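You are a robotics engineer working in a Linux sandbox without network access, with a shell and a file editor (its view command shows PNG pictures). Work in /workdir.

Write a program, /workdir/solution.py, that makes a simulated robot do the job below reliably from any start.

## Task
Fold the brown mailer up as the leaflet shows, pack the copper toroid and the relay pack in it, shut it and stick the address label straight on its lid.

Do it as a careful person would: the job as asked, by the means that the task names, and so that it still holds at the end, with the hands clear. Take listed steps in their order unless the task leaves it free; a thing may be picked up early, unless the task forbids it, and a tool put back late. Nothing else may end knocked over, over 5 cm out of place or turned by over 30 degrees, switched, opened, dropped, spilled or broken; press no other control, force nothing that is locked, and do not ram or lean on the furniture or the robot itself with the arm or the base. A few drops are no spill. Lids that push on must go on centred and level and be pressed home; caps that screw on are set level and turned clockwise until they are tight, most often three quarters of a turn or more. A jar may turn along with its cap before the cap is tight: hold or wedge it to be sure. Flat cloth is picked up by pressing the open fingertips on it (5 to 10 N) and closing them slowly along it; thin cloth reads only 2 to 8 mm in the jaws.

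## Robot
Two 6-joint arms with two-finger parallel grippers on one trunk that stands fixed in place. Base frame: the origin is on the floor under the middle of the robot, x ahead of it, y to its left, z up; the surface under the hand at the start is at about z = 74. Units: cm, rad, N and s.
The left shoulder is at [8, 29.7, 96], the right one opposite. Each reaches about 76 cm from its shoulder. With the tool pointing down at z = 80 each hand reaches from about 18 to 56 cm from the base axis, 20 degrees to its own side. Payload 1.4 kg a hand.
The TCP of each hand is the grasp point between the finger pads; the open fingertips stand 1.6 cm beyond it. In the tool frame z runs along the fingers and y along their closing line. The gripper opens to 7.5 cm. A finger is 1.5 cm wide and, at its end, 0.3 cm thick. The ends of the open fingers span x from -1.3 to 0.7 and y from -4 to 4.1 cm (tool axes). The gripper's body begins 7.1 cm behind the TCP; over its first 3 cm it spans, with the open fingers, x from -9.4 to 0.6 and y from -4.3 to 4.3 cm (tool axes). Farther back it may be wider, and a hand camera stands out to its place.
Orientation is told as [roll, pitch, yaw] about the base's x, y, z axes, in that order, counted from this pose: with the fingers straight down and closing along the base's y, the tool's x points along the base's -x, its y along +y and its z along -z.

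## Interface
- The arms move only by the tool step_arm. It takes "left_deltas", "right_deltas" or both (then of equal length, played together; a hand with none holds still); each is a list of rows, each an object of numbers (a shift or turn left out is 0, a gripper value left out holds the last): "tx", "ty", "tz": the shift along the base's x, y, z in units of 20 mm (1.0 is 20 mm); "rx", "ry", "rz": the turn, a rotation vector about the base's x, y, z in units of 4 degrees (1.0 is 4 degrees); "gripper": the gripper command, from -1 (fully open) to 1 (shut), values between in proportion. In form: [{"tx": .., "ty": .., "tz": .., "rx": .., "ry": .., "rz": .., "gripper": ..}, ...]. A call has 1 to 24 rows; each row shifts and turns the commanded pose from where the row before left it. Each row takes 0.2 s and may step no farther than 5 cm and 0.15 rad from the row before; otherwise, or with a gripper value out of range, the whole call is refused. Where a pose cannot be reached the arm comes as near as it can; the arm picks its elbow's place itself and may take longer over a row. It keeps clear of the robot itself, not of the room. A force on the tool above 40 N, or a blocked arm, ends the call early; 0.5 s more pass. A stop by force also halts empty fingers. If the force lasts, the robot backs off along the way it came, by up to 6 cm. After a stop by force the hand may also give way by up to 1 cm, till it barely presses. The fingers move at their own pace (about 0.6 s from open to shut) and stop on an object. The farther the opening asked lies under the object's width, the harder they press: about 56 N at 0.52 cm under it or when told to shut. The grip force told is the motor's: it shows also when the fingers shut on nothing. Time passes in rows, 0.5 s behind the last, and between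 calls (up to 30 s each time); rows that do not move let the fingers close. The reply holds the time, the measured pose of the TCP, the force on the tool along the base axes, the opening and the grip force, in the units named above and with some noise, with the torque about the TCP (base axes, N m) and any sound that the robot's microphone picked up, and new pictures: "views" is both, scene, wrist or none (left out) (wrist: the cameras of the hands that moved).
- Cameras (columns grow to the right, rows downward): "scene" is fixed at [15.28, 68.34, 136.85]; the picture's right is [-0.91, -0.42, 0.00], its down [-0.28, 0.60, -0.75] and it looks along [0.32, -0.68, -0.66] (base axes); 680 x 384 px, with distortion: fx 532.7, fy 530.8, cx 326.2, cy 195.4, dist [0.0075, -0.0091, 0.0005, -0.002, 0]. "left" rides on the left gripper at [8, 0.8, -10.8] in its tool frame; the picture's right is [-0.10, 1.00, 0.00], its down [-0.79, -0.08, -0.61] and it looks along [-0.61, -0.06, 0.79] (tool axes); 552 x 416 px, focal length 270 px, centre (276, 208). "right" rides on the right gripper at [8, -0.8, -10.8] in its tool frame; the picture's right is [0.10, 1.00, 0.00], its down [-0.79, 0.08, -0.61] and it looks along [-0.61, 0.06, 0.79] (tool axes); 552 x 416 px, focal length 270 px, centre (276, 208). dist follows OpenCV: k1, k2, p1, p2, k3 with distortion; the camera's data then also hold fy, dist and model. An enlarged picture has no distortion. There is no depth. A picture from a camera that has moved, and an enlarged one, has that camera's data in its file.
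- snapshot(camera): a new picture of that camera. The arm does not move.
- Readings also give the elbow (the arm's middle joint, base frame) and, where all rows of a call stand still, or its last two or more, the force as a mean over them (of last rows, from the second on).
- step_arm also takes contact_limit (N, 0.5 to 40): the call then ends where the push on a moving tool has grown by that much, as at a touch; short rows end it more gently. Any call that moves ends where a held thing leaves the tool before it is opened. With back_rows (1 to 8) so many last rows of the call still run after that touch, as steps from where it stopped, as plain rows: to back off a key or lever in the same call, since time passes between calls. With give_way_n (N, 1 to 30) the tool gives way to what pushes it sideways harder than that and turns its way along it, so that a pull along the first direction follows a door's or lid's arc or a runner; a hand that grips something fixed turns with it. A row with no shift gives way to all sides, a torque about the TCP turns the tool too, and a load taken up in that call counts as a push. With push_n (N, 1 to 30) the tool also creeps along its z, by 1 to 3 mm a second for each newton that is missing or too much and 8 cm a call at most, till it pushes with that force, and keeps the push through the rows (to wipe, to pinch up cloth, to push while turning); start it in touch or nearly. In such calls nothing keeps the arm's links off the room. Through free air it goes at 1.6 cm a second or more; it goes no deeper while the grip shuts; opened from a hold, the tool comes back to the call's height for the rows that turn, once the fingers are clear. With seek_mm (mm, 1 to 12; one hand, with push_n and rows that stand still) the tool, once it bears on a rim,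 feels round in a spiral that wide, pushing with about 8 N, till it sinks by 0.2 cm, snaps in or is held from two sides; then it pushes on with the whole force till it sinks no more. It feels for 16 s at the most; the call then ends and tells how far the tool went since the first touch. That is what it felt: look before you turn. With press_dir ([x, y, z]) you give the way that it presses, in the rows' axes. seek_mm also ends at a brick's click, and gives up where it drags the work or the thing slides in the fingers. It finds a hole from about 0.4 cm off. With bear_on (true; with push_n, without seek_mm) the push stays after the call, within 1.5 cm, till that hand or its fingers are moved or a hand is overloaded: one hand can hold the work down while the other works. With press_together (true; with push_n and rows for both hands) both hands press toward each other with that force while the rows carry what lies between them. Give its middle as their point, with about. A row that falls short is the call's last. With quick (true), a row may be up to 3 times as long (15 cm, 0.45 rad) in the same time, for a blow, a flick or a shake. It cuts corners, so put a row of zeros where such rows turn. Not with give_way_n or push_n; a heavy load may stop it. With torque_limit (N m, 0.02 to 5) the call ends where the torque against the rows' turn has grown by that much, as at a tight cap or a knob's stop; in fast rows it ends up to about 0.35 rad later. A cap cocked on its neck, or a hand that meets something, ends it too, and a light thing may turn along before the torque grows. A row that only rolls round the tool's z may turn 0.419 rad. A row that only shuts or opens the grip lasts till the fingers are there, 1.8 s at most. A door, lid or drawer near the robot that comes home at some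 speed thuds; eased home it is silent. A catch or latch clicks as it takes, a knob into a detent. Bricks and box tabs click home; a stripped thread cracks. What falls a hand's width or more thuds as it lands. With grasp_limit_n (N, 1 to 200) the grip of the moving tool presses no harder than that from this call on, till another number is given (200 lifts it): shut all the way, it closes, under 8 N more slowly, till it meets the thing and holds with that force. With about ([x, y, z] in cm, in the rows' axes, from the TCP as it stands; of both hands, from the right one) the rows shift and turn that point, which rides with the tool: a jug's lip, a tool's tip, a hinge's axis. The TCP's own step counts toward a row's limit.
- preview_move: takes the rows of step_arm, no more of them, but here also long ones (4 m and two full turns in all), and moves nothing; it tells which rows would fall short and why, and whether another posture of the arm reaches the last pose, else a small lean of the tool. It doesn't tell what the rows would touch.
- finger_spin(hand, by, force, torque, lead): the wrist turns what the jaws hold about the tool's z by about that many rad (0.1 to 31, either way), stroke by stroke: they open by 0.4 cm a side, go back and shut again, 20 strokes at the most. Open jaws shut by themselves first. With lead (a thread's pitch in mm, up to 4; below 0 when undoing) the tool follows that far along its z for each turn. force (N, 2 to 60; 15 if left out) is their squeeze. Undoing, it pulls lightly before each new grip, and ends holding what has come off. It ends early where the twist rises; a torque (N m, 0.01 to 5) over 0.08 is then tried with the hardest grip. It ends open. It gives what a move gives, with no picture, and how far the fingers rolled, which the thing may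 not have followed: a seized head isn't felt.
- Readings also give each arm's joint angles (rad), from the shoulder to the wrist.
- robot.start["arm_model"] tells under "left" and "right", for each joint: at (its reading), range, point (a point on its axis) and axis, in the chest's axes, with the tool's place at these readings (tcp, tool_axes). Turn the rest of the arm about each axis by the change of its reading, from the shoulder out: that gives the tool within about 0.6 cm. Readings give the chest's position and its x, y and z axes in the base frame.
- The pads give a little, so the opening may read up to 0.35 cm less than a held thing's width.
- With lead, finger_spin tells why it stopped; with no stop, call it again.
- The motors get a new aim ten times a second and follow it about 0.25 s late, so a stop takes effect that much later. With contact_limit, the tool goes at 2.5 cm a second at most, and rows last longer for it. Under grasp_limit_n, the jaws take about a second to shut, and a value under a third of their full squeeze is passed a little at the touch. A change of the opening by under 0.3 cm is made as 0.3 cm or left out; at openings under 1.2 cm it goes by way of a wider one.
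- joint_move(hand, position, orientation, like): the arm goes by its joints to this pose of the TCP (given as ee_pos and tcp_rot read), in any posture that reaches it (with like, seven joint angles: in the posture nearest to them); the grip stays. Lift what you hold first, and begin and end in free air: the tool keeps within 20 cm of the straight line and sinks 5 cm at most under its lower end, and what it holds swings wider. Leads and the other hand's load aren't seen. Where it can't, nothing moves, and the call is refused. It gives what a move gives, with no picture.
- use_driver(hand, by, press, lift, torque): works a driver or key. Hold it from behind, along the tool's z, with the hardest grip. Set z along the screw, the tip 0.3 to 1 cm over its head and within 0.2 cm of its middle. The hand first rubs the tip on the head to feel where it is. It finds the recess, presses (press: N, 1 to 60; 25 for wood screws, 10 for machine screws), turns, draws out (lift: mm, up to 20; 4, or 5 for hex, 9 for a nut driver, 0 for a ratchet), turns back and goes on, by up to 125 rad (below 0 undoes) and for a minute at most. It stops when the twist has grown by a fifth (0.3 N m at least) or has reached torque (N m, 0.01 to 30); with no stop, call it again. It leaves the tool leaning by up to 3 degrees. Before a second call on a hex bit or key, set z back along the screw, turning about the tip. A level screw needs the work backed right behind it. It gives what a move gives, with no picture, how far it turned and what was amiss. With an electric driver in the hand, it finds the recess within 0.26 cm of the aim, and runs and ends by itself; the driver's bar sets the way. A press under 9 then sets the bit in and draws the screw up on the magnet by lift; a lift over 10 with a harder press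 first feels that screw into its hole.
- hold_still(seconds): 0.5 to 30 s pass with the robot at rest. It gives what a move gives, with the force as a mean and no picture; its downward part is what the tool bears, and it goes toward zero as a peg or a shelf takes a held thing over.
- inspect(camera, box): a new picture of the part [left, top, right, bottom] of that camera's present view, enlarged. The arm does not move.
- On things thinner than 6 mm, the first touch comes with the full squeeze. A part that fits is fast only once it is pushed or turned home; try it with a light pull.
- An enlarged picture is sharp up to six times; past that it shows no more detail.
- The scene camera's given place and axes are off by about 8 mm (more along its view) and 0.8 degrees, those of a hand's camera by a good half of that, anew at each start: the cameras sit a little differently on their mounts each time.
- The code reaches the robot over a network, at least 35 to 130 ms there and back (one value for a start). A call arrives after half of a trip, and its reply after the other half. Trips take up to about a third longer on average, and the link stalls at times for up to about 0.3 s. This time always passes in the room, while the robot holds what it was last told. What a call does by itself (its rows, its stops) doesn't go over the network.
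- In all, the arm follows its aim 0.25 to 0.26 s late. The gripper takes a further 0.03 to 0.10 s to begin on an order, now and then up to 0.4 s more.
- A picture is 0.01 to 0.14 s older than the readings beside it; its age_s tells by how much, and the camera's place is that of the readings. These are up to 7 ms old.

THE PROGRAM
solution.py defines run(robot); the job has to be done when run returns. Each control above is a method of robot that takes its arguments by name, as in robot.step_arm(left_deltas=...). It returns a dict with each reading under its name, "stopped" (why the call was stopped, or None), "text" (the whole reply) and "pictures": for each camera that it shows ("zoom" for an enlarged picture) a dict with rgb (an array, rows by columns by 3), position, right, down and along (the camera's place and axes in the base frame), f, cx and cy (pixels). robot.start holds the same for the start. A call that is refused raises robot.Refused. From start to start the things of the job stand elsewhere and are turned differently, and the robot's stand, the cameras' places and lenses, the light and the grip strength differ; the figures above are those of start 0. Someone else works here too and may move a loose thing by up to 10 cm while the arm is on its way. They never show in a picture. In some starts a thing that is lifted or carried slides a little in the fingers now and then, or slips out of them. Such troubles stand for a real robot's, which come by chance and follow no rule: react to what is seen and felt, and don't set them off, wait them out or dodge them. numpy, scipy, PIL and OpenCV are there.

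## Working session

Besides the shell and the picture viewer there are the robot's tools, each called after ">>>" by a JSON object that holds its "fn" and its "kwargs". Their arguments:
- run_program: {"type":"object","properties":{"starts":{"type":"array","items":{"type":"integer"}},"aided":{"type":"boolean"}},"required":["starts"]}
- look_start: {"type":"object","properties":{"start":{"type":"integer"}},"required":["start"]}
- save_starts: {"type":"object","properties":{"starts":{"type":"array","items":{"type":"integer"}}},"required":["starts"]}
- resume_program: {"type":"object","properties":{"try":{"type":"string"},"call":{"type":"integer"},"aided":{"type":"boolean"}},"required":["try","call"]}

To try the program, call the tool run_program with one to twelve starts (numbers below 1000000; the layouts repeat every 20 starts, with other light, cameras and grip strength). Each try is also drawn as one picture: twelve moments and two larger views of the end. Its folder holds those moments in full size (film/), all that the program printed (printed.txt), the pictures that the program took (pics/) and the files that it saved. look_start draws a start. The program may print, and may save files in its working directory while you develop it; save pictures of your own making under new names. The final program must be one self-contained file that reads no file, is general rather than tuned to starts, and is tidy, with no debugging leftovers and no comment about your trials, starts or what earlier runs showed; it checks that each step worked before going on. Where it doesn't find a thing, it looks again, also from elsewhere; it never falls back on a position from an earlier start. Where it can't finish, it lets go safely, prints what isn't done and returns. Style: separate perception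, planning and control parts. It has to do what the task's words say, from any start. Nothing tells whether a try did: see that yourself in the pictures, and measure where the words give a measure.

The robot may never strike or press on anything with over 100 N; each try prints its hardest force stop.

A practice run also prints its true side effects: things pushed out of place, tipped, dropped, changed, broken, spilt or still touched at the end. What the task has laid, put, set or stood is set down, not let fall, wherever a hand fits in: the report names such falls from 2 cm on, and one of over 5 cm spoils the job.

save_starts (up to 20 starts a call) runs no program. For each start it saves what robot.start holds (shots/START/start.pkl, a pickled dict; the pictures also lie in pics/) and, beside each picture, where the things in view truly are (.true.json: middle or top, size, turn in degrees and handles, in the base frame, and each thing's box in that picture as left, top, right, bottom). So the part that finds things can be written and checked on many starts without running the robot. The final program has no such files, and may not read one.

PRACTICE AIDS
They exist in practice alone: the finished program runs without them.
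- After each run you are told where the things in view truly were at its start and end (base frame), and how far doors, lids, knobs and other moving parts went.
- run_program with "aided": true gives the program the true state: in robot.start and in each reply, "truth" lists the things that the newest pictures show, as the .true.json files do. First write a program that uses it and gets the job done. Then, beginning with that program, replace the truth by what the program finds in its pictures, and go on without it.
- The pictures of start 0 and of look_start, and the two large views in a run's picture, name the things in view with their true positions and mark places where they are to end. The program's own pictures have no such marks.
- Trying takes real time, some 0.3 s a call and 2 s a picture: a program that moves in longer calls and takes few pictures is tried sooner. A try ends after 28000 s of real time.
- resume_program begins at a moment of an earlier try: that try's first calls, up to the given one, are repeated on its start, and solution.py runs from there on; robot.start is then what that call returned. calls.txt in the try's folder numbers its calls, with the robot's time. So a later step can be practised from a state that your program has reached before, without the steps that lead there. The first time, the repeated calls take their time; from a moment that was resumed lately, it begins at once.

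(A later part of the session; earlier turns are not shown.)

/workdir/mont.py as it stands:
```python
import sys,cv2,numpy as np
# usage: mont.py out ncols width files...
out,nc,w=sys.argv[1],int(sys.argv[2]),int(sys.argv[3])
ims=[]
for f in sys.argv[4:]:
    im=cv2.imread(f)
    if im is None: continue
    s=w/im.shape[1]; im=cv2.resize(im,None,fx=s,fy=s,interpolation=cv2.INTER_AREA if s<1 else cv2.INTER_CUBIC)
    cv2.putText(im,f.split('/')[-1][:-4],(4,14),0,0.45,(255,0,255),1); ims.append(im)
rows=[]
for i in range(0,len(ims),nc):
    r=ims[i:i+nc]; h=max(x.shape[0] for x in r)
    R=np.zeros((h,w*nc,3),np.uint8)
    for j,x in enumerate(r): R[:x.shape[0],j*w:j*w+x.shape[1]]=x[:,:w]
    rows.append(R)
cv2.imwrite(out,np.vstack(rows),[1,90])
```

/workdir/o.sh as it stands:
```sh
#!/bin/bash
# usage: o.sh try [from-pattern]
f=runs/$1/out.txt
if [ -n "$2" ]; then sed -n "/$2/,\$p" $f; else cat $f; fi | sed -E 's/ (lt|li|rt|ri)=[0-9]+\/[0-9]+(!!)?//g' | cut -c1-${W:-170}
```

View /workdir/v/a.jpg

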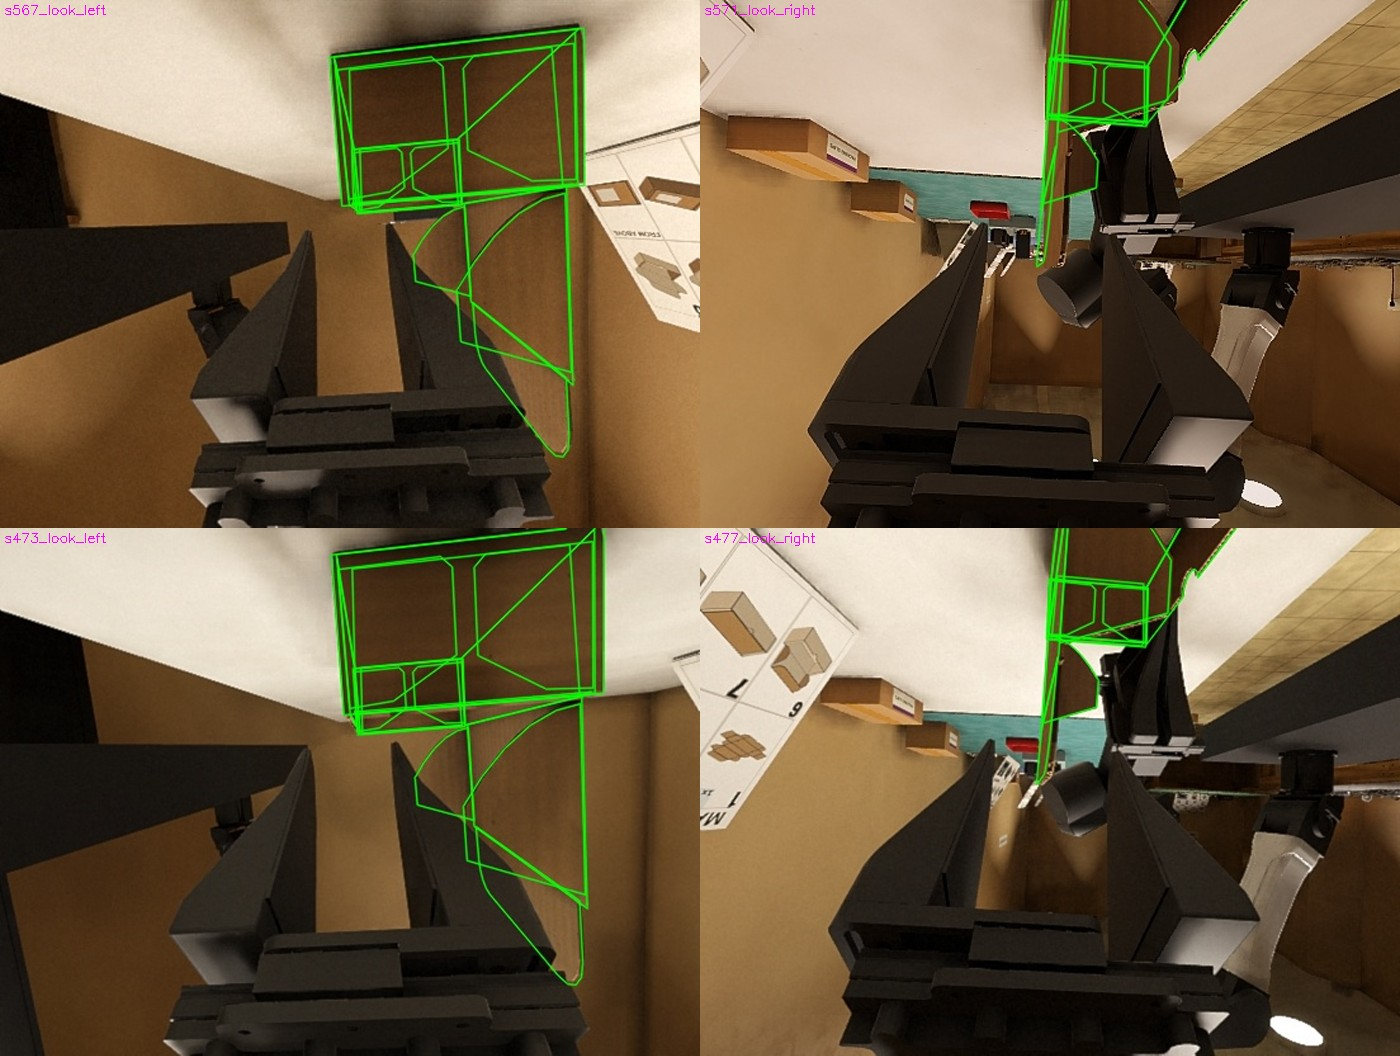

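```bash
cd /workdir && cat src/55_things.py; sed -n '/^class Peel/,$p' src/38_things.py
```

```text
# ---------------------------------------------------------------- control: the items and the label


class Handling:
    """Moves the items, and brings the label from its feeder to the lid."""

    ITEM_GRIP = 20  # N

    def __init__(self, bench):
        self.bench, self.rig, self.watcher = bench, bench.rig, bench.watcher
        self.belief, self.room, self.arms = bench.belief, bench.room, bench.arms

    def reach_item(self, item, planner):
        """Brings a hand over an item, wherever it is by then; returns the plan for its transfer."""
        for _ in range(4):
            planned = self.watcher.places[item]
            plan = planner(planned)
            if plan is None:
                raise Trouble(f"no room to move the {item.name}")
            self.rig.travel({plan.hand: OPEN}, **{plan.hand: plan.approach, OTHER[plan.hand]: rest_pose(OTHER[plan.hand])})
            self.rig.settle(plan.hand, within=0.25, tries=2)
            if not self.watcher.sight_item(item, plan.hand):
                self.watcher.search_item(item)
                continue
            frame = min((self.watcher.places[item] @ level(0, 0, turn, 0) for turn in (0, math.pi)), key=lambda f: gap(f, planned)[1])
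            if gap(frame, planned)[0] < 1.5 and gap(frame, planned)[1] < rad(12):
                plan.aim(frame)
                if self.room.body_leeway(plan.hand, self.room.commanded(plan.hand, [Step(plan.taking, OPEN)])).min() > 0.4:
                    return plan
        raise Trouble(f"the {item.name} did not stay where it was seen")

    def holds(self, plan):
        return self.arms[plan.hand].opening > min(plan.width, 4.2) - 1.2

    def transfer(self, item, planner, into_box):
        """Picks an item up and sets it down as a planner tells."""
        plan = self.reach_item(item, planner)
        hand = plan.hand
        self.rig.go(speed=1.6, **{hand: plan.taking @ pose(-2.8 * Z)})
        self.rig.settle(hand, within=0.25, tries=2)
        self.rig.go(speed=0.8, **{hand: raised(plan.taking, 0.1)})
        if (self.arms[hand].tool - plan.taking)[2, 3] > 1.1:
            raise Trouble(f"a finger came down on the {item.name}")
        self.rig.settle(hand, within=0.15, tries=3)
        self.rig.grip(hand, 0, self.ITEM_GRIP)
        plan.taken(self.arms[hand].tool)
        self.bench.note("taken", hand)
        try:
            if abs(self.arms[hand].opening - plan.width) > 0.8:
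                raise Trouble(f"the fingers missed the {item.name}")
            self.carry(plan, [raised(plan.taking, 1)] + plan.way)
            if into_box:
                self.aim_at_box(plan)
            self.carry(plan, [plan.above(plan.height)] * 2)
            self.rig.settle(hand, within=0.15, tries=2)
            self.carry(plan, [plan.above(z) for z in np.r_[np.arange(plan.height - 1.2, 1.5, -1.2), 1.2, 0.9]])
            self.rig.settle(hand, within=0.2, tries=2)
            self.carry(plan, [plan.above(z) for z in (0.5, 0.2, -0.1)])
        except Trouble:
            self.put_down(plan)
            self.watcher.forget_item(item)
            raise
        self.bench.note("set down", hand)
        self.let_item_go(plan, plan.above(0))
        self.watcher.note_item(item, plan.result)

    def aim_at_box(self, plan):
        """From over the mailer, corrects where the item is to go; takes it back the way it came if the mailer is gone."""
        box = self.belief.box
        try:
            self.watcher.look(plan.hand)
        except Trouble:
            self.carry(plan, plan.way[::-1])
            raise
        plan.target = self.belief.box @ inv(box) @ plan.target

    def carry(self, plan, tools):
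        self.rig.play({plan.hand: [Step(tool) for tool in tools]})
        if not self.holds(plan):
            raise Trouble(f"the {plan.item.name} slipped from the fingers")

    def put_down(self, plan):
        """Ends a transfer early: lowers what the hand still holds until it rests, and lets go."""
        tool = self.arms[plan.hand].goal
        if self.holds(plan):
            lowest = raised(tool, plan.taking[2, 3] - tool[2, 3])
            with contextlib.suppress(Trouble):
                self.rig.play({plan.hand: self.rig.line(tool, lowest, 1)}, contact_limit=12)
        self.let_item_go(plan, self.arms[plan.hand].goal)

    def let_item_go(self, plan, tool):
        self.rig.grip(plan.hand, min(plan.width + plan.PLAY, OPEN))
        self.rig.play({plan.hand: [Step(tool @ pose(-Z * back)) for back in np.r_[0.4, np.arange(1, plan.height + 2, 1.5)]]})

    def peel(self, plan):
        """Takes the label off its feeder."""
        hand, arm = plan.hand, self.arms[plan.hand]
        self.rig.travel({hand: plan.OPENING}, **{hand: self.watcher.label @ plan.viewing})
        self.rig.settle(hand, within=0.15, tries=2)
        self.belief.hand_moved(hand)
        label = self.watcher.sight_label(hand, self.watcher.label, ranging=True)
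        if label is None or gap(label, self.watcher.label)[0] > 2:
            raise Trouble("the label is not where it was")
        self.bench.note("label", hand, label=np.r_[label[:3, 3], deg(yaw_of(label))])
        self.rig.go(speed=1.2, **{hand: label @ plan.approach})
        self.rig.settle(hand)
        self.rig.go(speed=0.6, **{hand: label @ plan.grip})
        self.rig.settle(hand, within=0.15, tries=3)
        for limit in (15, 200):
            with contextlib.suppress(Trouble):
                self.bench.play(label, dict(grasp_limit_n=limit), **{hand: [Step(plan.grip, 0)] * 5})
        self.bench.note("pinched", hand)
        for way in (1, -1, 1):
            self.bench.play(label, **{hand: [Step(tool) for tool in plan.loosening(way)]})
            lag = np.linalg.norm(apply(arm.goal, FINGERTIP) - apply(arm.tool, FINGERTIP))
            self.bench.note("loosened", hand, lag=lag)
            if lag < 0.45:
                break
        self.bench.play(label, **{hand: [Step(tool) for tool in plan.lifting]})
        self.bench.note("lifted", hand)

    def hover(self, plan):
        """Holds the label over the lid; returns the frame in which the grip has to be for it to lie right, or None if
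        the other hand's camera shows no label there."""
        hand, holder = plan.hand, OTHER[plan.hand]
        self.rig.travel({hand: 0}, **{hand: self.belief.box @ LABEL_PLACE @ raised(plan.grip, 6), holder: self.watcher.over_lid(holder)})
        self.watcher.look(holder)
        place = self.belief.box @ LABEL_PLACE
        self.rig.go(speed=1.2, **{hand: place @ raised(plan.grip, plan.HOVER)})
        held = self.arms[hand].tool @ inv(plan.grip)
        held = level(*held[:2, 3], yaw_of(held), held[2, 3])
        seen = self.watcher.sight_label(holder, held, ranging=True, least=0.4)
        if seen is None:
            return None
        shift = inv(held) @ seen
        self.bench.note("hovering", hand, off=np.r_[shift[:3, 3], deg(yaw_of(shift))])
        return place @ inv(level(*shift[:2, 3], yaw_of(shift), 0))

    def lay(self, plan, frame):
        """Lays the label that a hand holds on the lid, and draws that hand out while the other presses it on."""
        hand, holder = plan.hand, OTHER[plan.hand]
        self.rig.go(speed=0.5, **{hand: frame @ raised(plan.grip, plan.HOVER - 0.7)})
        self.rig.settle(hand)
        self.rig.go(speed=0.3, rest=1, **{hand: frame @ plan.laying})
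        self.bench.note("laid", hand)
        self.rig.travel({holder: 0}, **{holder: self.belief.box @ plan.hold.approach})
        self.rig.settle(holder, within=0.15, tries=2)
        self.bench.play(self.belief.box, **{holder: plan.hold.taking()})
        self.bench.holding[holder] = (self.belief.box, plan.hold)
        self.bench.play(frame, **{hand: [Step(plan.laying, 0.5)] + [Step(plan.leaving[0], 1.0)] * 3 + [Step(tool, 1.0) for tool in plan.leaving]})
        self.bench.note("left", hand)
        self.bench.release(holder)
        self.belief.nudged(0.4, 2)

    def smooth(self, label):
        """Presses the label on at its corners and sides."""
        box = self.belief.box
        for hand, side in SIDES.items():
            spots = [apply(inv(box) @ label, vec(side * u, v, 0))[:2] for u, v in ((0.9, -1.9), (3.2, -1.9), (3.2, 1.8), (0.9, 0.6))]
            for index, (_, hold) in enumerate(filter(None, [lid_press(self.room, box, spot, 9, [hand]) for spot in spots])):
                self.rig.travel({hand: 0}, **{hand: box @ hold.approach, **({} if index else {OTHER[hand]: rest_pose(OTHER[hand])})})
                self.bench.play(box, **{hand: hold.taking() + hold.leaving()})
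class Peel:
    """Takes the label by its free edge. Poses are in the label's frame."""

    OPENING, HOVER = 2.6, 2.8

    def __init__(self, hand, camera, slant, pitch):
        self.hand, self.axes = hand, rot(X * rad(-pitch)) @ rot(Z * rad(slant)) @ aimed(-Y, camera * X)
        self.grip = self.tool(0, -1.75, 0)
        self.approach = self.grip @ pose(-3.2 * Z)
        self.viewing = raised(self.grip @ pose(-6.5 * Z), 1.5)
        self.camera, self.laying = camera, self.tool(0, -1.75, 0.2, 3)
        self.lifting = [self.tool(0, -1.75 - back, up) for back, up in ((0.2, 0.6), (0.6, 1.4), (1.3, 2.4), (3, 3.4), (5, 4))]
        self.leaving = [self.tool(0, -1.75 - back, 0.55 + 0.3 * back, 3) for back in np.arange(0, 4.1, 0.3)] + [self.tool(0, -7, 4, 3)]

    def tool(self, along, inward, up, dip=0):
        return placed(rot(X * rad(-dip)) @ self.axes, vec(along, inward, up), FINGERTIP)

    def loosening(self, way):
        """Poses that pull the label sideways until its glue lets go."""
        return [self.tool(way * self.camera * along, -1.75, 0.2) for along in (0.3, 0.6, 0.9, 1.2, 1.5, 1.8, 2.1, 2.4, 2.4)]

    def can_take(self, room, label):
        tools = [self.viewing, self.approach, self.grip, self.loosening(1)[-1], self.loosening(-1)[-1], self.lifting[-1]]
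        return room.allows(self.hand, [Step(label @ tool, self.OPENING) for tool in tools], None)

    def can_lay(self, room, box, angles):
        """Whether both hands have room at the lid; chooses the pose of the one that presses the label on."""
        stroke = [Step(LABEL_PLACE @ tool, 1.0) for tool in (raised(self.grip, 3), self.grip, self.leaving[0], self.leaving[-1])]
        if not room.allows(self.hand, [step.within(box) for step in stroke], None):
            return False
        holder = OTHER[self.hand]
        spot = apply(LABEL_PLACE, vec(2.3 * SIDES[holder], 1.2, 0))[:2]
        self.hold = choose_hold(room, holder, box, lid_presses(holder, box, spot, 13), stroke, [angles])
        return self.hold is not None


def peels():
    return [Peel("right", camera, slant, pitch) for pitch in (25, 35, 45) for slant in (0, 22, -22, 45, -45) for camera in (1, -1)]
```

```bash
cd /workdir && for t in 125 133 126; do echo "== $t"; W=200 ./o.sh 135_start$t "TASK label" | head -36; done
```

```text
== 125
TASK label call 518 t 1067 real 1409 cpu 126
  label right [ 47.17 -33.58  81.6  -98.39] [47.5, -33.1, 81.6] -98.0 0
  label right [ 47.05 -33.8   81.73 -98.15] [47.5, -33.1, 81.6] -98.0 0
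     label[524] r tip [33.9  7.  13. ] w 2.61 f [3.5, 0.4, -1.8] label [ 47.1 -33.8  81.7 -98.1] 
     pinched[535] r tip [34.2 12.1  7.8] w 0.35 f [-3.1, 1.2, 3.5]  lg=91 rg=88
     loosened[537] r tip [34.4 12.4  8.3] w 0.00 f [-0.6, 8.2, -0.2] lag 2.3 
     loosened[538] r tip [34.  12.3  8.3] w 0.00 f [-2.3, -6.7, 2.7] lag 2.0 
     loosened[539] r tip [34.4 12.4  8.2] w 0.00 f [-2.9, 10.0, -0.1] lag 2.1 
     lifted[540] r tip [33.9  5.2  8.6] w 0.00 f [12.2, -4.1, -15.1]  
  look[542] box [ 37.6   1.9 -97.4] err [ 2.2 -4.2  7.6] lid=91/94 tuck=88/81!!
label: the mailer is not where it was
     trouble: rg=88 lid=91 back=91 tuck=88 front=89 ['stick_label', 'hover', '<lambda>', '_', 'look']
   [546] stopped in row 24 (right hand): the held thing left the tool; the commanded pose is now the measured one
  obs[554] box [  32.3    7.2 -133.3] err [ 0.3 -0.7 -1.3] front=89/88 lid=91/92 tuck=88/81!! rg=88/90
TASK label call 554 t 1126 real 1485 cpu 136
label: a place is out of reach
     trouble: rg=88 lid=91 front=89 tuck=88 ['stick_label', 'hover', 'travel']
  obs[561] box [  32.3    7.2 -133.2] err [ 0.3 -0.7 -1.2] front=89/87 lid=91/91 tuck=88/81!! lg=91/89 rg=88/90
TASK label call 561 t 1132 real 1496 cpu 139
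label: a place is out of reach
     trouble: lid=91 front=89 tuck=88 rg=88 lg=91 ['stick_label', 'hover', 'travel']
  obs[568] box [  32.3    7.2 -133.2] err [ 0.3 -0.7 -1.2] front=89/87 lid=91/90 tuck=88/81!! lg=91/89 rg=88/90
TASK label call 568 t 1138 real 1508 cpu 141
label: a place is out of reach
     trouble: front=89 lid=91 tuck=88 lg=91 rg=88 ['stick_label', 'hover', 'travel']
  obs[575] box [  32.3    7.2 -133.3] err [ 0.3 -0.7 -1.3] front=89/88 lid=91/91 tuck=88/82!! lg=91/89 rg=88/90
TASK label call 575 t 1143 real 1518 cpu 143
label: a place is out of reach
     trouble: front=89 lid=91 tuck=88 lg=91 rg=88 ['stick_label', 'hover', 'travel']
  obs[582] box [  32.3    7.2 -133.3] err [ 0.3 -0.7 -1.3] front=89/88 lid=91/90 tuck=88/82!! lg=91/89 rg=88/90
TASK label call 582 t 1148 real 1530 cpu 145
Not done: label: it did not work out in several tries
     trouble: front=89 lid=91 tuck=88 rg=88 lg=91 ['work']
== 133
TASK label call 648 t 1308 real 1617 cpu 142
  label right [ 43.98 -32.4   81.6  -76.77] [43.1, -32.5, 81.6] -77.0 0
  label right [ 44.12 -32.5   81.75 -76.54] [43.1, -32.5, 81.6] -77.0 0
     label[654] r tip [38.   1.8 13.8] w 2.60 f [4.3, 1.7, -1.5] label [ 44.1 -32.5  81.8 -76.5] 
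     pinched[664] r tip [37.4  5.9  7.4] w 0.25 f [-3.9, 3.5, 5.9]  lg=90 lid=91
     loosened[666] r tip [39.1  6.1  7.2] w 0.00 f [-5.8, 3.5, 1.8] lag 1.2 
     loosened[667] r tip [34.6  6.2  8.3] w 0.00 f [4.4, -2.3, -3.7] lag 0.8 
     loosened[668] r tip [38.7  7.1  8.2] w 0.00 f [-5.3, 2.4, 2.1] lag 0.8 
     lifted[669] r tip [37.6  1.7 12. ] w 0.00 f [6.0, 1.5, -0.5]  
  look[672] box [ 35.9   4.4 -89.7] err [0.8 0.1 0.3] lid=91/94 tuck=88/81!!
  label left None [43.1, -32.5, 81.6] -77.0 0
label: the fingers did not get the label
     trouble: lid=91 tuck=88 front=89 back=91 rg=89 lg=90 ['stick_label']
  obs[682] box [ 35.9   4.4 -89.7] err [0.8 0.1 0.3] lid=91/95 lg=90/90 rg=89/90
TASK label call 682 t 1376 real 1698 cpu 156
  label right [ 44.13 -32.28  81.6  -76.77] [43.1, -32.5, 81.6] -77.0 0
  label right [ 44.06 -32.48  81.75 -76.54] [43.1, -32.5, 81.6] -77.0 0
     label[688] r tip [37.9  1.9 13.8] w 2.60 f [4.2, 2.5, -0.6] label [ 44.1 -32.5  81.8 -76.5] 
     pinched[698] r tip [37.4  6.4  8.6] w 0.03 f [-10.0, 1.0, 12.0]  lg=90 lid=91
     loosened[700] r tip [37.5  6.5  8.5] w 0.03 f [-22.0, 8.2, 15.9] lag 2.3 
     loosened[701] r tip [36.6  6.   8.6] w 0.03 f [7.4, -8.0, -4.1] lag 1.7 
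     loosened[702] r tip [36.9  6.3  8.3] w 0.03 f [-23.6, 7.5, 17.8] lag 2.6 
     lifted[703] r tip [37.  -1.3  8.6] w 0.03 f [10.5, 2.4, -12.2]  
   [704] stopped in row 24 (right hand): the held thing left the tool; the commanded pose is now the measured one
  look[706] box [ 35.9   4.4 -89.7] err [ 3.6 -4.8  0.3] lid=85/95!! tuck=94/81!!
label: the mailer is not where it was
     trouble: lid=85 rg=89 tuck=94 back=91 front=89 ['stick_label', 'hover', '<lambda>', '_', 'look']
  obs[714] box [ 33.2   8.2 -90. ] err [ 0.9 -1.   0. ] front=89/92 lid=85/88 tuck=94/84!! lg=90/89 rg=89/90
TASK label call 714 t 1439 real 1771 cpu 167
  look[717] box [ 33.2   8.2 -89.9] err [ 0.9 -1.   0.1] front=89/92 lid=85/88 tuck=94/84!!
  label left None [33.1, -2.1, 81.5] -143.0 0
label: the fingers did not get the label
     trouble: lid=85 tuck=94 front=89 rg=89 back=91 lg=90 ['stick_label']
  obs[728] box [ 33.1   9.2 -89.9] err [0.8 0.  0.1] lid=85/88 lg=90/90 rg=89/90
TASK label call 728 t 1475 real 1809 cpu 180
  label right None [33.1, -2.1, 81.5] -143.0 0
== 126
TASK label call 654 t 1354 real 1771 cpu 262
  label right [ 57.95 -41.49  81.6  -88.24] [59.3, -41.1, 81.6] -88.0 0
  label right [ 57.8  -41.65  81.57 -88.  ] [59.3, -41.1, 81.6] -88.0 0
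     label[660] r tip [38.6  3.6 10.5] w 2.60 f [-0.2, -3.5, 1.3] label [ 57.8 -41.6  81.6 -88. ] 
     pinched[671] r tip [35.6  9.1  8. ] w 0.02 f [3.1, -3.2, 0.8]  rg=88 back=91 lid=91 lg=88 tuck=88 front=89
     loosened[673] r tip [33.4 10.1  7.7] w 0.02 f [8.0, -6.3, -1.7] lag 0.3 
     lifted[674] r tip [34.   3.9 11.7] w 0.02 f [5.2, -7.5, -3.4]  
  look[676] box [ 36.1 -10.9 -71.6] tuck=88/108!!
  label left [ 36.9  -11.63  82.44 -70.34] [37.8, -11.6, 82.7] -70.0 7
     hovering[678] r tip [ 1.3 -1.6  8.9] w 0.02 f [-2.2, -2.7, 4.6] off [-0.4  0.4 -0.5  1.7] 
     laid[683] r tip [ 1.4 -2.   7.6] w 0.02 f [-6.1, -0.6, 13.2]  
     left[687] r tip [ 1.2 -7.7  9.8] w 1.03 f [1.8, 3.9, -7.4]  lid=91 back=91 tuck=88 front=89 rg=89 lg=88
  look[692] box [ 36.3 -10.7 -70.8] tuck=88/108!!
  label left None [38.3, -30.1, 90.9] 19.0 91
label: the label is not on the lid
     trouble: lid=91 lg=88 tuck=88 front=89 back=91 rg=88 ['stick_label', 'label_on_lid']
  obs[700] box [ 36.3 -10.7 -70.6] front=89/88 back=91/90 lid=91/92 tuck=88/108!! lg=88/87 rg=88/88
TASK label call 700 t 1426 real 1861 cpu 269
  look[702] box [ 36.3 -10.7 -70.7] tuck=88/108!!
  label left [ 36.07 -11.03  82.58 -56.24] [37.2, -11.1, 82.1] -57.0 27
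     hovering[704] r tip [ 1.2 -1.8  8.8] w 0.02 f [-2.3, 0.4, 4.8] off [-1.  -0.2 -0.3 14.3] 
label: out of the right arm's reach
     trouble: lid=91 tuck=88 front=89 rg=88 back=91 lg=88 ['stick_label', 'lay', 'go', 'play', 'course']
  obs[711] box [ 36.3 -10.7 -70.6] front=89/88 back=91/90 lid=91/92 tuck=88/108!! lg=88/87 rg=88/88
TASK label call 711 t 1443 real 1889 cpu 272
  look[713] box [ 36.3 -10.7 -70.7] tuck=88/108!!
  label left [ 36.18 -10.95  82.66 -56.82] [37.3, -11.1, 82.2] -57.0 26
     hovering[715] r tip [ 1.2 -1.8  8.8] w 0.02 f [-2.1, 1.0, 5.6] off [-1.1 -0.2 -0.2 13.8] 
label: out of the right arm's reach
     trouble: lid=91 tuck=88 front=89 rg=88 back=91 lg=88 ['stick_label', 'lay', 'go', 'play', 'course']
  obs[722] box [ 36.3 -10.7 -70.6] front=89/88 back=91/90 lid=91/92 tuck=88/108!! lg=88/87 rg=88/88
TASK label call 722 t 1461 real 1915 cpu 276
  look[724] box [ 36.3 -10.7 -70.7] tuck=88/108!!
  label left [ 36.16 -11.12  82.48 -56.85] [37.1, -11.0, 82.0] -58.0 26
     hovering[726] r tip [ 1.1 -2.   8.7] w 0.02 f [-2.9, 1.2, 4.5] off [-0.8 -0.1 -0.3 13.8] 
label: out of the right arm's reach
```

```bash
cd /workdir; sed -n '/^52[4-9] /p;/^53[0-9] /p;/^54[0-1] /p' runs/135_start125/log.txt | sed 's/\[[^|]*| //' ; echo; sed -n '/^65[4-9] /p;/^66[0-9] /p' runs/135_start133/log.txt | sed 's/\[[^|]*| //'; echo;  sed -n '/^66[0-9] /p;/^67[0-4] /p' runs/135_start126/log.txt | sed 's/\[[^|]*| //'; python3 mont.py v/a.jpg 3 560 runs/135_start125/s524_label_right.jpg runs/135_start133/s654_label_right.jpg runs/135_start126/s660_label_right.jpg runs/135_start125/s5*_label_scene.jpg runs/135_start133/s65*_label_scene.jpg
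```

```text
525 1082.3 r5 [42.22, -32.23, 84.61] w2.61 f[-3.8, 1.2, 2.7]
526 1083.3 r2 [42.17, -32.25, 84.57] w2.61 f[0.1, 0.8, 2.3]
527 1084.3 r2 [41.95, -32.29, 84.27] w2.61 f[-0.1, 0.9, 2.4]
528 1085.3 r2 [41.87, -32.37, 84.21] w2.61 f[4.3, 2.2, -3.6]
529 1086.2 r2 [41.93, -32.36, 84.33] w2.61 f[4.1, 0.6, -4.1]
530 1088.4 r7 [44.68, -32.75, 82.74] w2.61 f[-3.8, 1.6, 3.5]
531 1089.4 r2 [44.67, -32.78, 82.65] w2.61 f[-4.1, 1.7, 1.7]
532 1090.4 r2 [44.61, -32.77, 82.54] w2.61 f[1.7, 0.9, 2.4]
533 1091.3 r2 [44.41, -32.87, 82.46] w2.61 f[2.0, -0.4, -0.1]
534 1093.1 r6 [44.31, -32.92, 82.51] w0.38 f[-1.8, 1.4, 3.5]
535 1094.9 r6 [44.32, -32.92, 82.55] w0.35 f[-3.1, 1.2, 3.5]
537 1097.6 r10 [44.57, -33.22, 83.21] w0.00 f[-0.6, 8.2, -0.2]
538 1100.2 r10 [44.59, -32.37, 82.94] w0.00 f[-2.3, -6.7, 2.7]
539 1103.0 r10 [44.54, -33.2, 83.2] w0.00 f[-2.9, 10.0, -0.1]
540 1104.8 r6 [37.57, -31.49, 83.51] w0.00 f[12.2, -4.1, -15.1]
541 1109.1 l17r17 [34.23, -1.47, 83.78] w0.00 f[0.9, -15.6, -4.8]

655 1322.8 r5 [38.76, -33.34, 84.54] w2.60 f[-5.1, -1.2, 1.9]
656 1323.9 r2 [38.43, -33.36, 84.21] w2.60 f[0.3, -0.6, 2.3]
657 1325.0 r2 [38.19, -33.58, 84.01] w2.60 f[1.1, 1.7, 2.1]
658 1326.0 r2 [38.08, -33.72, 83.91] w2.60 f[2.3, 1.5, 1.6]
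659 1328.1 r7 [40.66, -32.74, 82.08] w2.60 f[-5.0, -2.3, 3.0]
660 1329.1 r2 [40.6, -32.85, 81.95] w2.60 f[-4.4, 0.0, 1.4]
661 1330.3 r2 [40.41, -33.0, 81.77] w2.60 f[0.7, 1.7, 2.6]
662 1331.4 r2 [39.93, -33.23, 81.35] w2.60 f[0.1, 1.5, 0.8]
663 1334.7 r6 [39.8, -33.25, 81.34] w0.35 f[-2.0, 2.7, 4.5]
664 1336.5 r6 [39.78, -33.25, 81.34] w0.25 f[-3.9, 3.5, 5.9]
666 1339.4 r10 [40.12, -34.88, 81.19] w0.00 f[-5.8, 3.5, 1.8]
667 1342.1 r10 [40.16, -30.39, 82.25] w0.00 f[4.4, -2.3, -3.7]
668 1344.8 r10 [41.05, -34.56, 82.07] w0.00 f[-5.3, 2.4, 2.1]
669 1346.7 r6 [35.66, -33.48, 85.97] w0.00 f[6.0, 1.5, -0.5]

661 1368.8 r5 [53.86, -44.58, 82.05] w2.60 f[-1.4, -1.4, 2.3]
662 1369.8 r2 [53.84, -44.58, 82.25] w2.60 f[2.0, -1.9, -3.2]
663 1370.8 r2 [53.88, -44.55, 82.27] w2.60 f[3.1, -7.4, -4.6]
664 1371.8 r2 [54.14, -44.73, 82.62] w2.60 f[6.1, -9.4, -5.2]
665 1372.9 r2 [53.99, -44.61, 82.41] w2.60 f[7.0, -9.8, -4.5]
666 1374.9 r7 [56.01, -42.2, 81.71] w2.60 f[3.1, -3.5, -3.0]
667 1375.9 r2 [56.43, -42.45, 82.26] w2.60 f[-0.6, 1.8, -2.3]
668 1376.9 r2 [56.45, -42.46, 82.23] w2.60 f[8.2, -8.1, -3.9]
669 1377.9 r2 [56.41, -42.41, 82.15] w2.60 f[5.8, -5.2, -4.0]
670 1381.1 r6 [56.21, -42.28, 82.14] w0.02 f[2.8, -4.0, -0.3]
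671 1382.9 r6 [56.21, -42.27, 82.14] w0.02 f[3.1, -3.2, 0.8]
673 1385.7 r10 [56.48, -39.82, 81.98] w0.02 f[8.0, -6.3, -1.7]
674 1387.5 r6 [50.5, -42.69, 85.68] w0.02 f[5.2, -7.5, -3.4][ WARN:0@0.015] global loadsave.cpp:275 findDecoder imread_('runs/135_start125/s5*_label_scene.jpg'): can't open/read file: check file path/integrity
[ WARN:0@0.015] global loadsave.cpp:275 findDecoder imread_('runs/135_start133/s65*_label_scene.jpg'): can't open/read file: check file path/integrity
```

View /workdir/v/a.jpg

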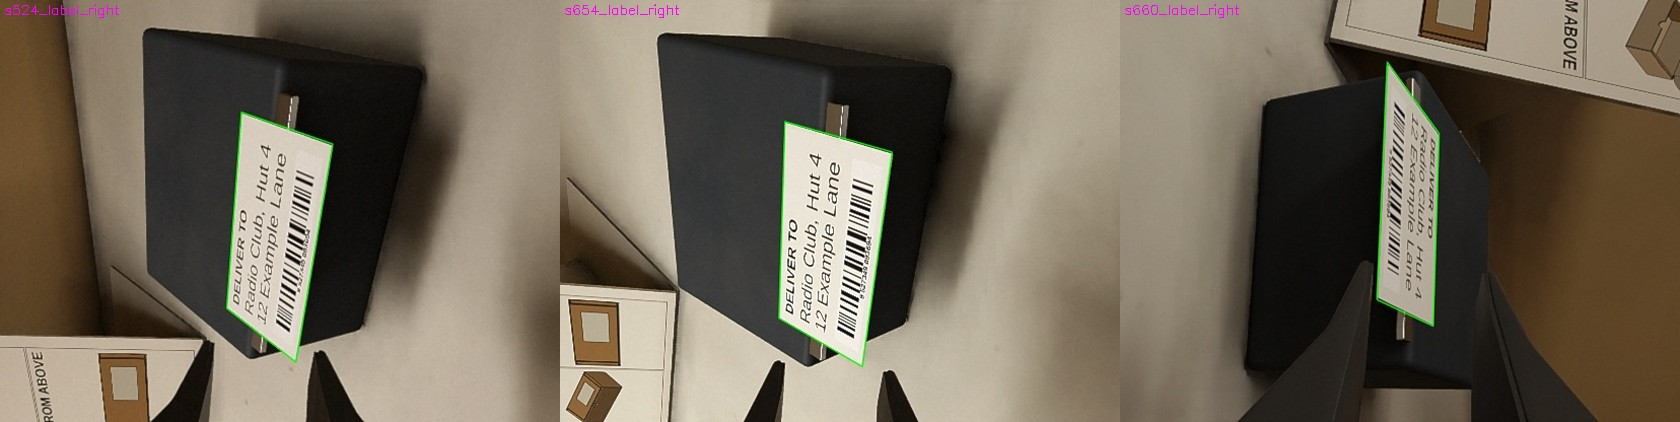

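```bash
cd /workdir && sed -n '/^67[5-9] /p;/^68[0-9] /p' runs/135_start126/log.txt; ls runs | tail -50 | tr '\n' ' '; W=200 ./o.sh 127_start14 "TASK label" | head -20; python3 mont.py v/a.jpg 2 800 runs/135_start126/s678_label_left.jpg runs/135_start126/s687_left.jpg runs/135_start126/s676_look_left.jpg runs/135_start126/s704_label_left.jpg; cat src/45_watching.py | sed -n '/def sight_label/,$p'
```

```text
675 1391.4 l15r15 [35.61, -8.11, 93.5] w0.00 f[-6.5, 5.8, -2.4] | [35.22, -13.36, 86.44] w0.02 f[3.1, -0.4, -5.5]
677 1393.0 r4 [35.65, -8.13, 93.51] w0.00 f[-5.2, 6.0, -1.0] | [35.16, -13.29, 83.28] w0.02 f[-2.2, -2.7, 4.6]
679 1394.7 r3 [35.66, -8.15, 93.52] w0.00 f[-5.5, 5.8, -1.1] | [34.61, -13.72, 82.31] w0.02 f[0.5, 0.2, 4.5]
680 1395.7 r2 [35.66, -8.15, 93.52] w0.00 f[-4.3, 4.7, -1.5] | [34.76, -13.78, 82.36] w0.02 f[-1.2, 2.6, -3.0]
681 1396.7 r2 [35.67, -8.15, 93.5] w0.00 f[-4.1, 5.1, -2.5] | [34.98, -13.69, 82.38] w0.02 f[-0.9, 1.1, -2.3]
682 1397.7 r2 [35.67, -8.16, 93.51] w0.00 f[-6.3, 4.7, -1.9] | [34.82, -13.61, 82.22] w0.02 f[-2.3, 1.0, -2.7]
683 1400.1 r9 [35.68, -8.17, 93.51] w0.00 f[-5.6, 5.7, -1.8] | [34.79, -13.46, 81.97] w0.02 f[-6.1, -0.6, 13.2]
684 1403.7 l14 [38.12, -9.7, 83.8] w0.00 f[-0.4, 0.0, 2.5] | [34.8, -13.46, 81.97] w0.02 f[-5.1, -0.9, 13.6]
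685 1404.8 l2 [38.3, -9.77, 83.89] w0.00 f[-6.8, 7.2, 0.4] | [34.8, -13.46, 81.97] w0.02 f[-5.1, -1.2, 12.7]
686 1407.1 l8 [38.41, -9.25, 81.4] w0.00 f[0.1, -0.2, 14.7] | [34.81, -13.46, 81.95] w0.02 f[-4.5, -0.5, 12.9]
687 1411.8 r20 [38.02, -9.26, 81.38] w0.00 f[-0.3, -0.2, 16.0] | [29.38, -15.4, 84.12] w1.03 f[1.8, 3.9, -7.4]
689 1413.7 l6 [38.24, -9.54, 85.17] w0.00 f[0.0, 0.6, -3.8] | [29.32, -15.41, 84.06] w1.03 f[2.8, 3.8, -6.9]
131_start43 131_start45 131_start54 131_start55 131_start58 131_start63 131_start65 131_start74 132_start43 132_start55 132_start63 132_start74 132_start75 132_start94 133_start114 133_start80 133_start81 133_start83 133_start84 133_start85 133_start86 133_start87 133_start91 133_start95 133_start97 133_start99 134_start100 134_start101 134_start103 134_start104 134_start105 134_start106 134_start107 134_start111 134_start113 134_start115 134_start117 134_start134 135_start120 135_start121 135_start123 135_start124 135_start125 135_start126 135_start127 135_start131 135_start133 135_start135 135_start137 135_start154     def sight_label(self, hand, frame, ranging=False, least=0.6):
        """The label's pose as a hand's camera shows it near a frame, or None if less than a share of its outline is seen."""
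        picture = self.close_up(hand, apply(frame, 2 * LABEL_HALF * np.array([X, -X, Y, -Y])))
        found, share = (None, 0) if picture is None else fit_label(picture, frame, ranging)
        return found if share > least else None

    def find_label_again(self):
        """Measures the label on its feeder from nearby; if it is not there, looks all over the table."""
        for shift in (None, 0, 4):
            label = self.label if shift is None else find_label(self.tour(shift), self.table.edge)
            if label is not None:
                self.note_label(label)
                self.visit("right", self.vantage("right", label, (-90, -65, -115, -40, -140, 0, 180), (55, 65, 45), (25, 29)))
                label = self.sight_label("right", label)
                if label is not None:
                    return self.note_label(label)
        raise Trouble("the label was not found")sed: can't read runs/127_start14/out.txt: No such file or directory
[ WARN:0@0.037] global loadsave.cpp:275 findDecoder imread_('runs/135_start126/s687_left.jpg'): can't open/read file: check file path/integrity
```

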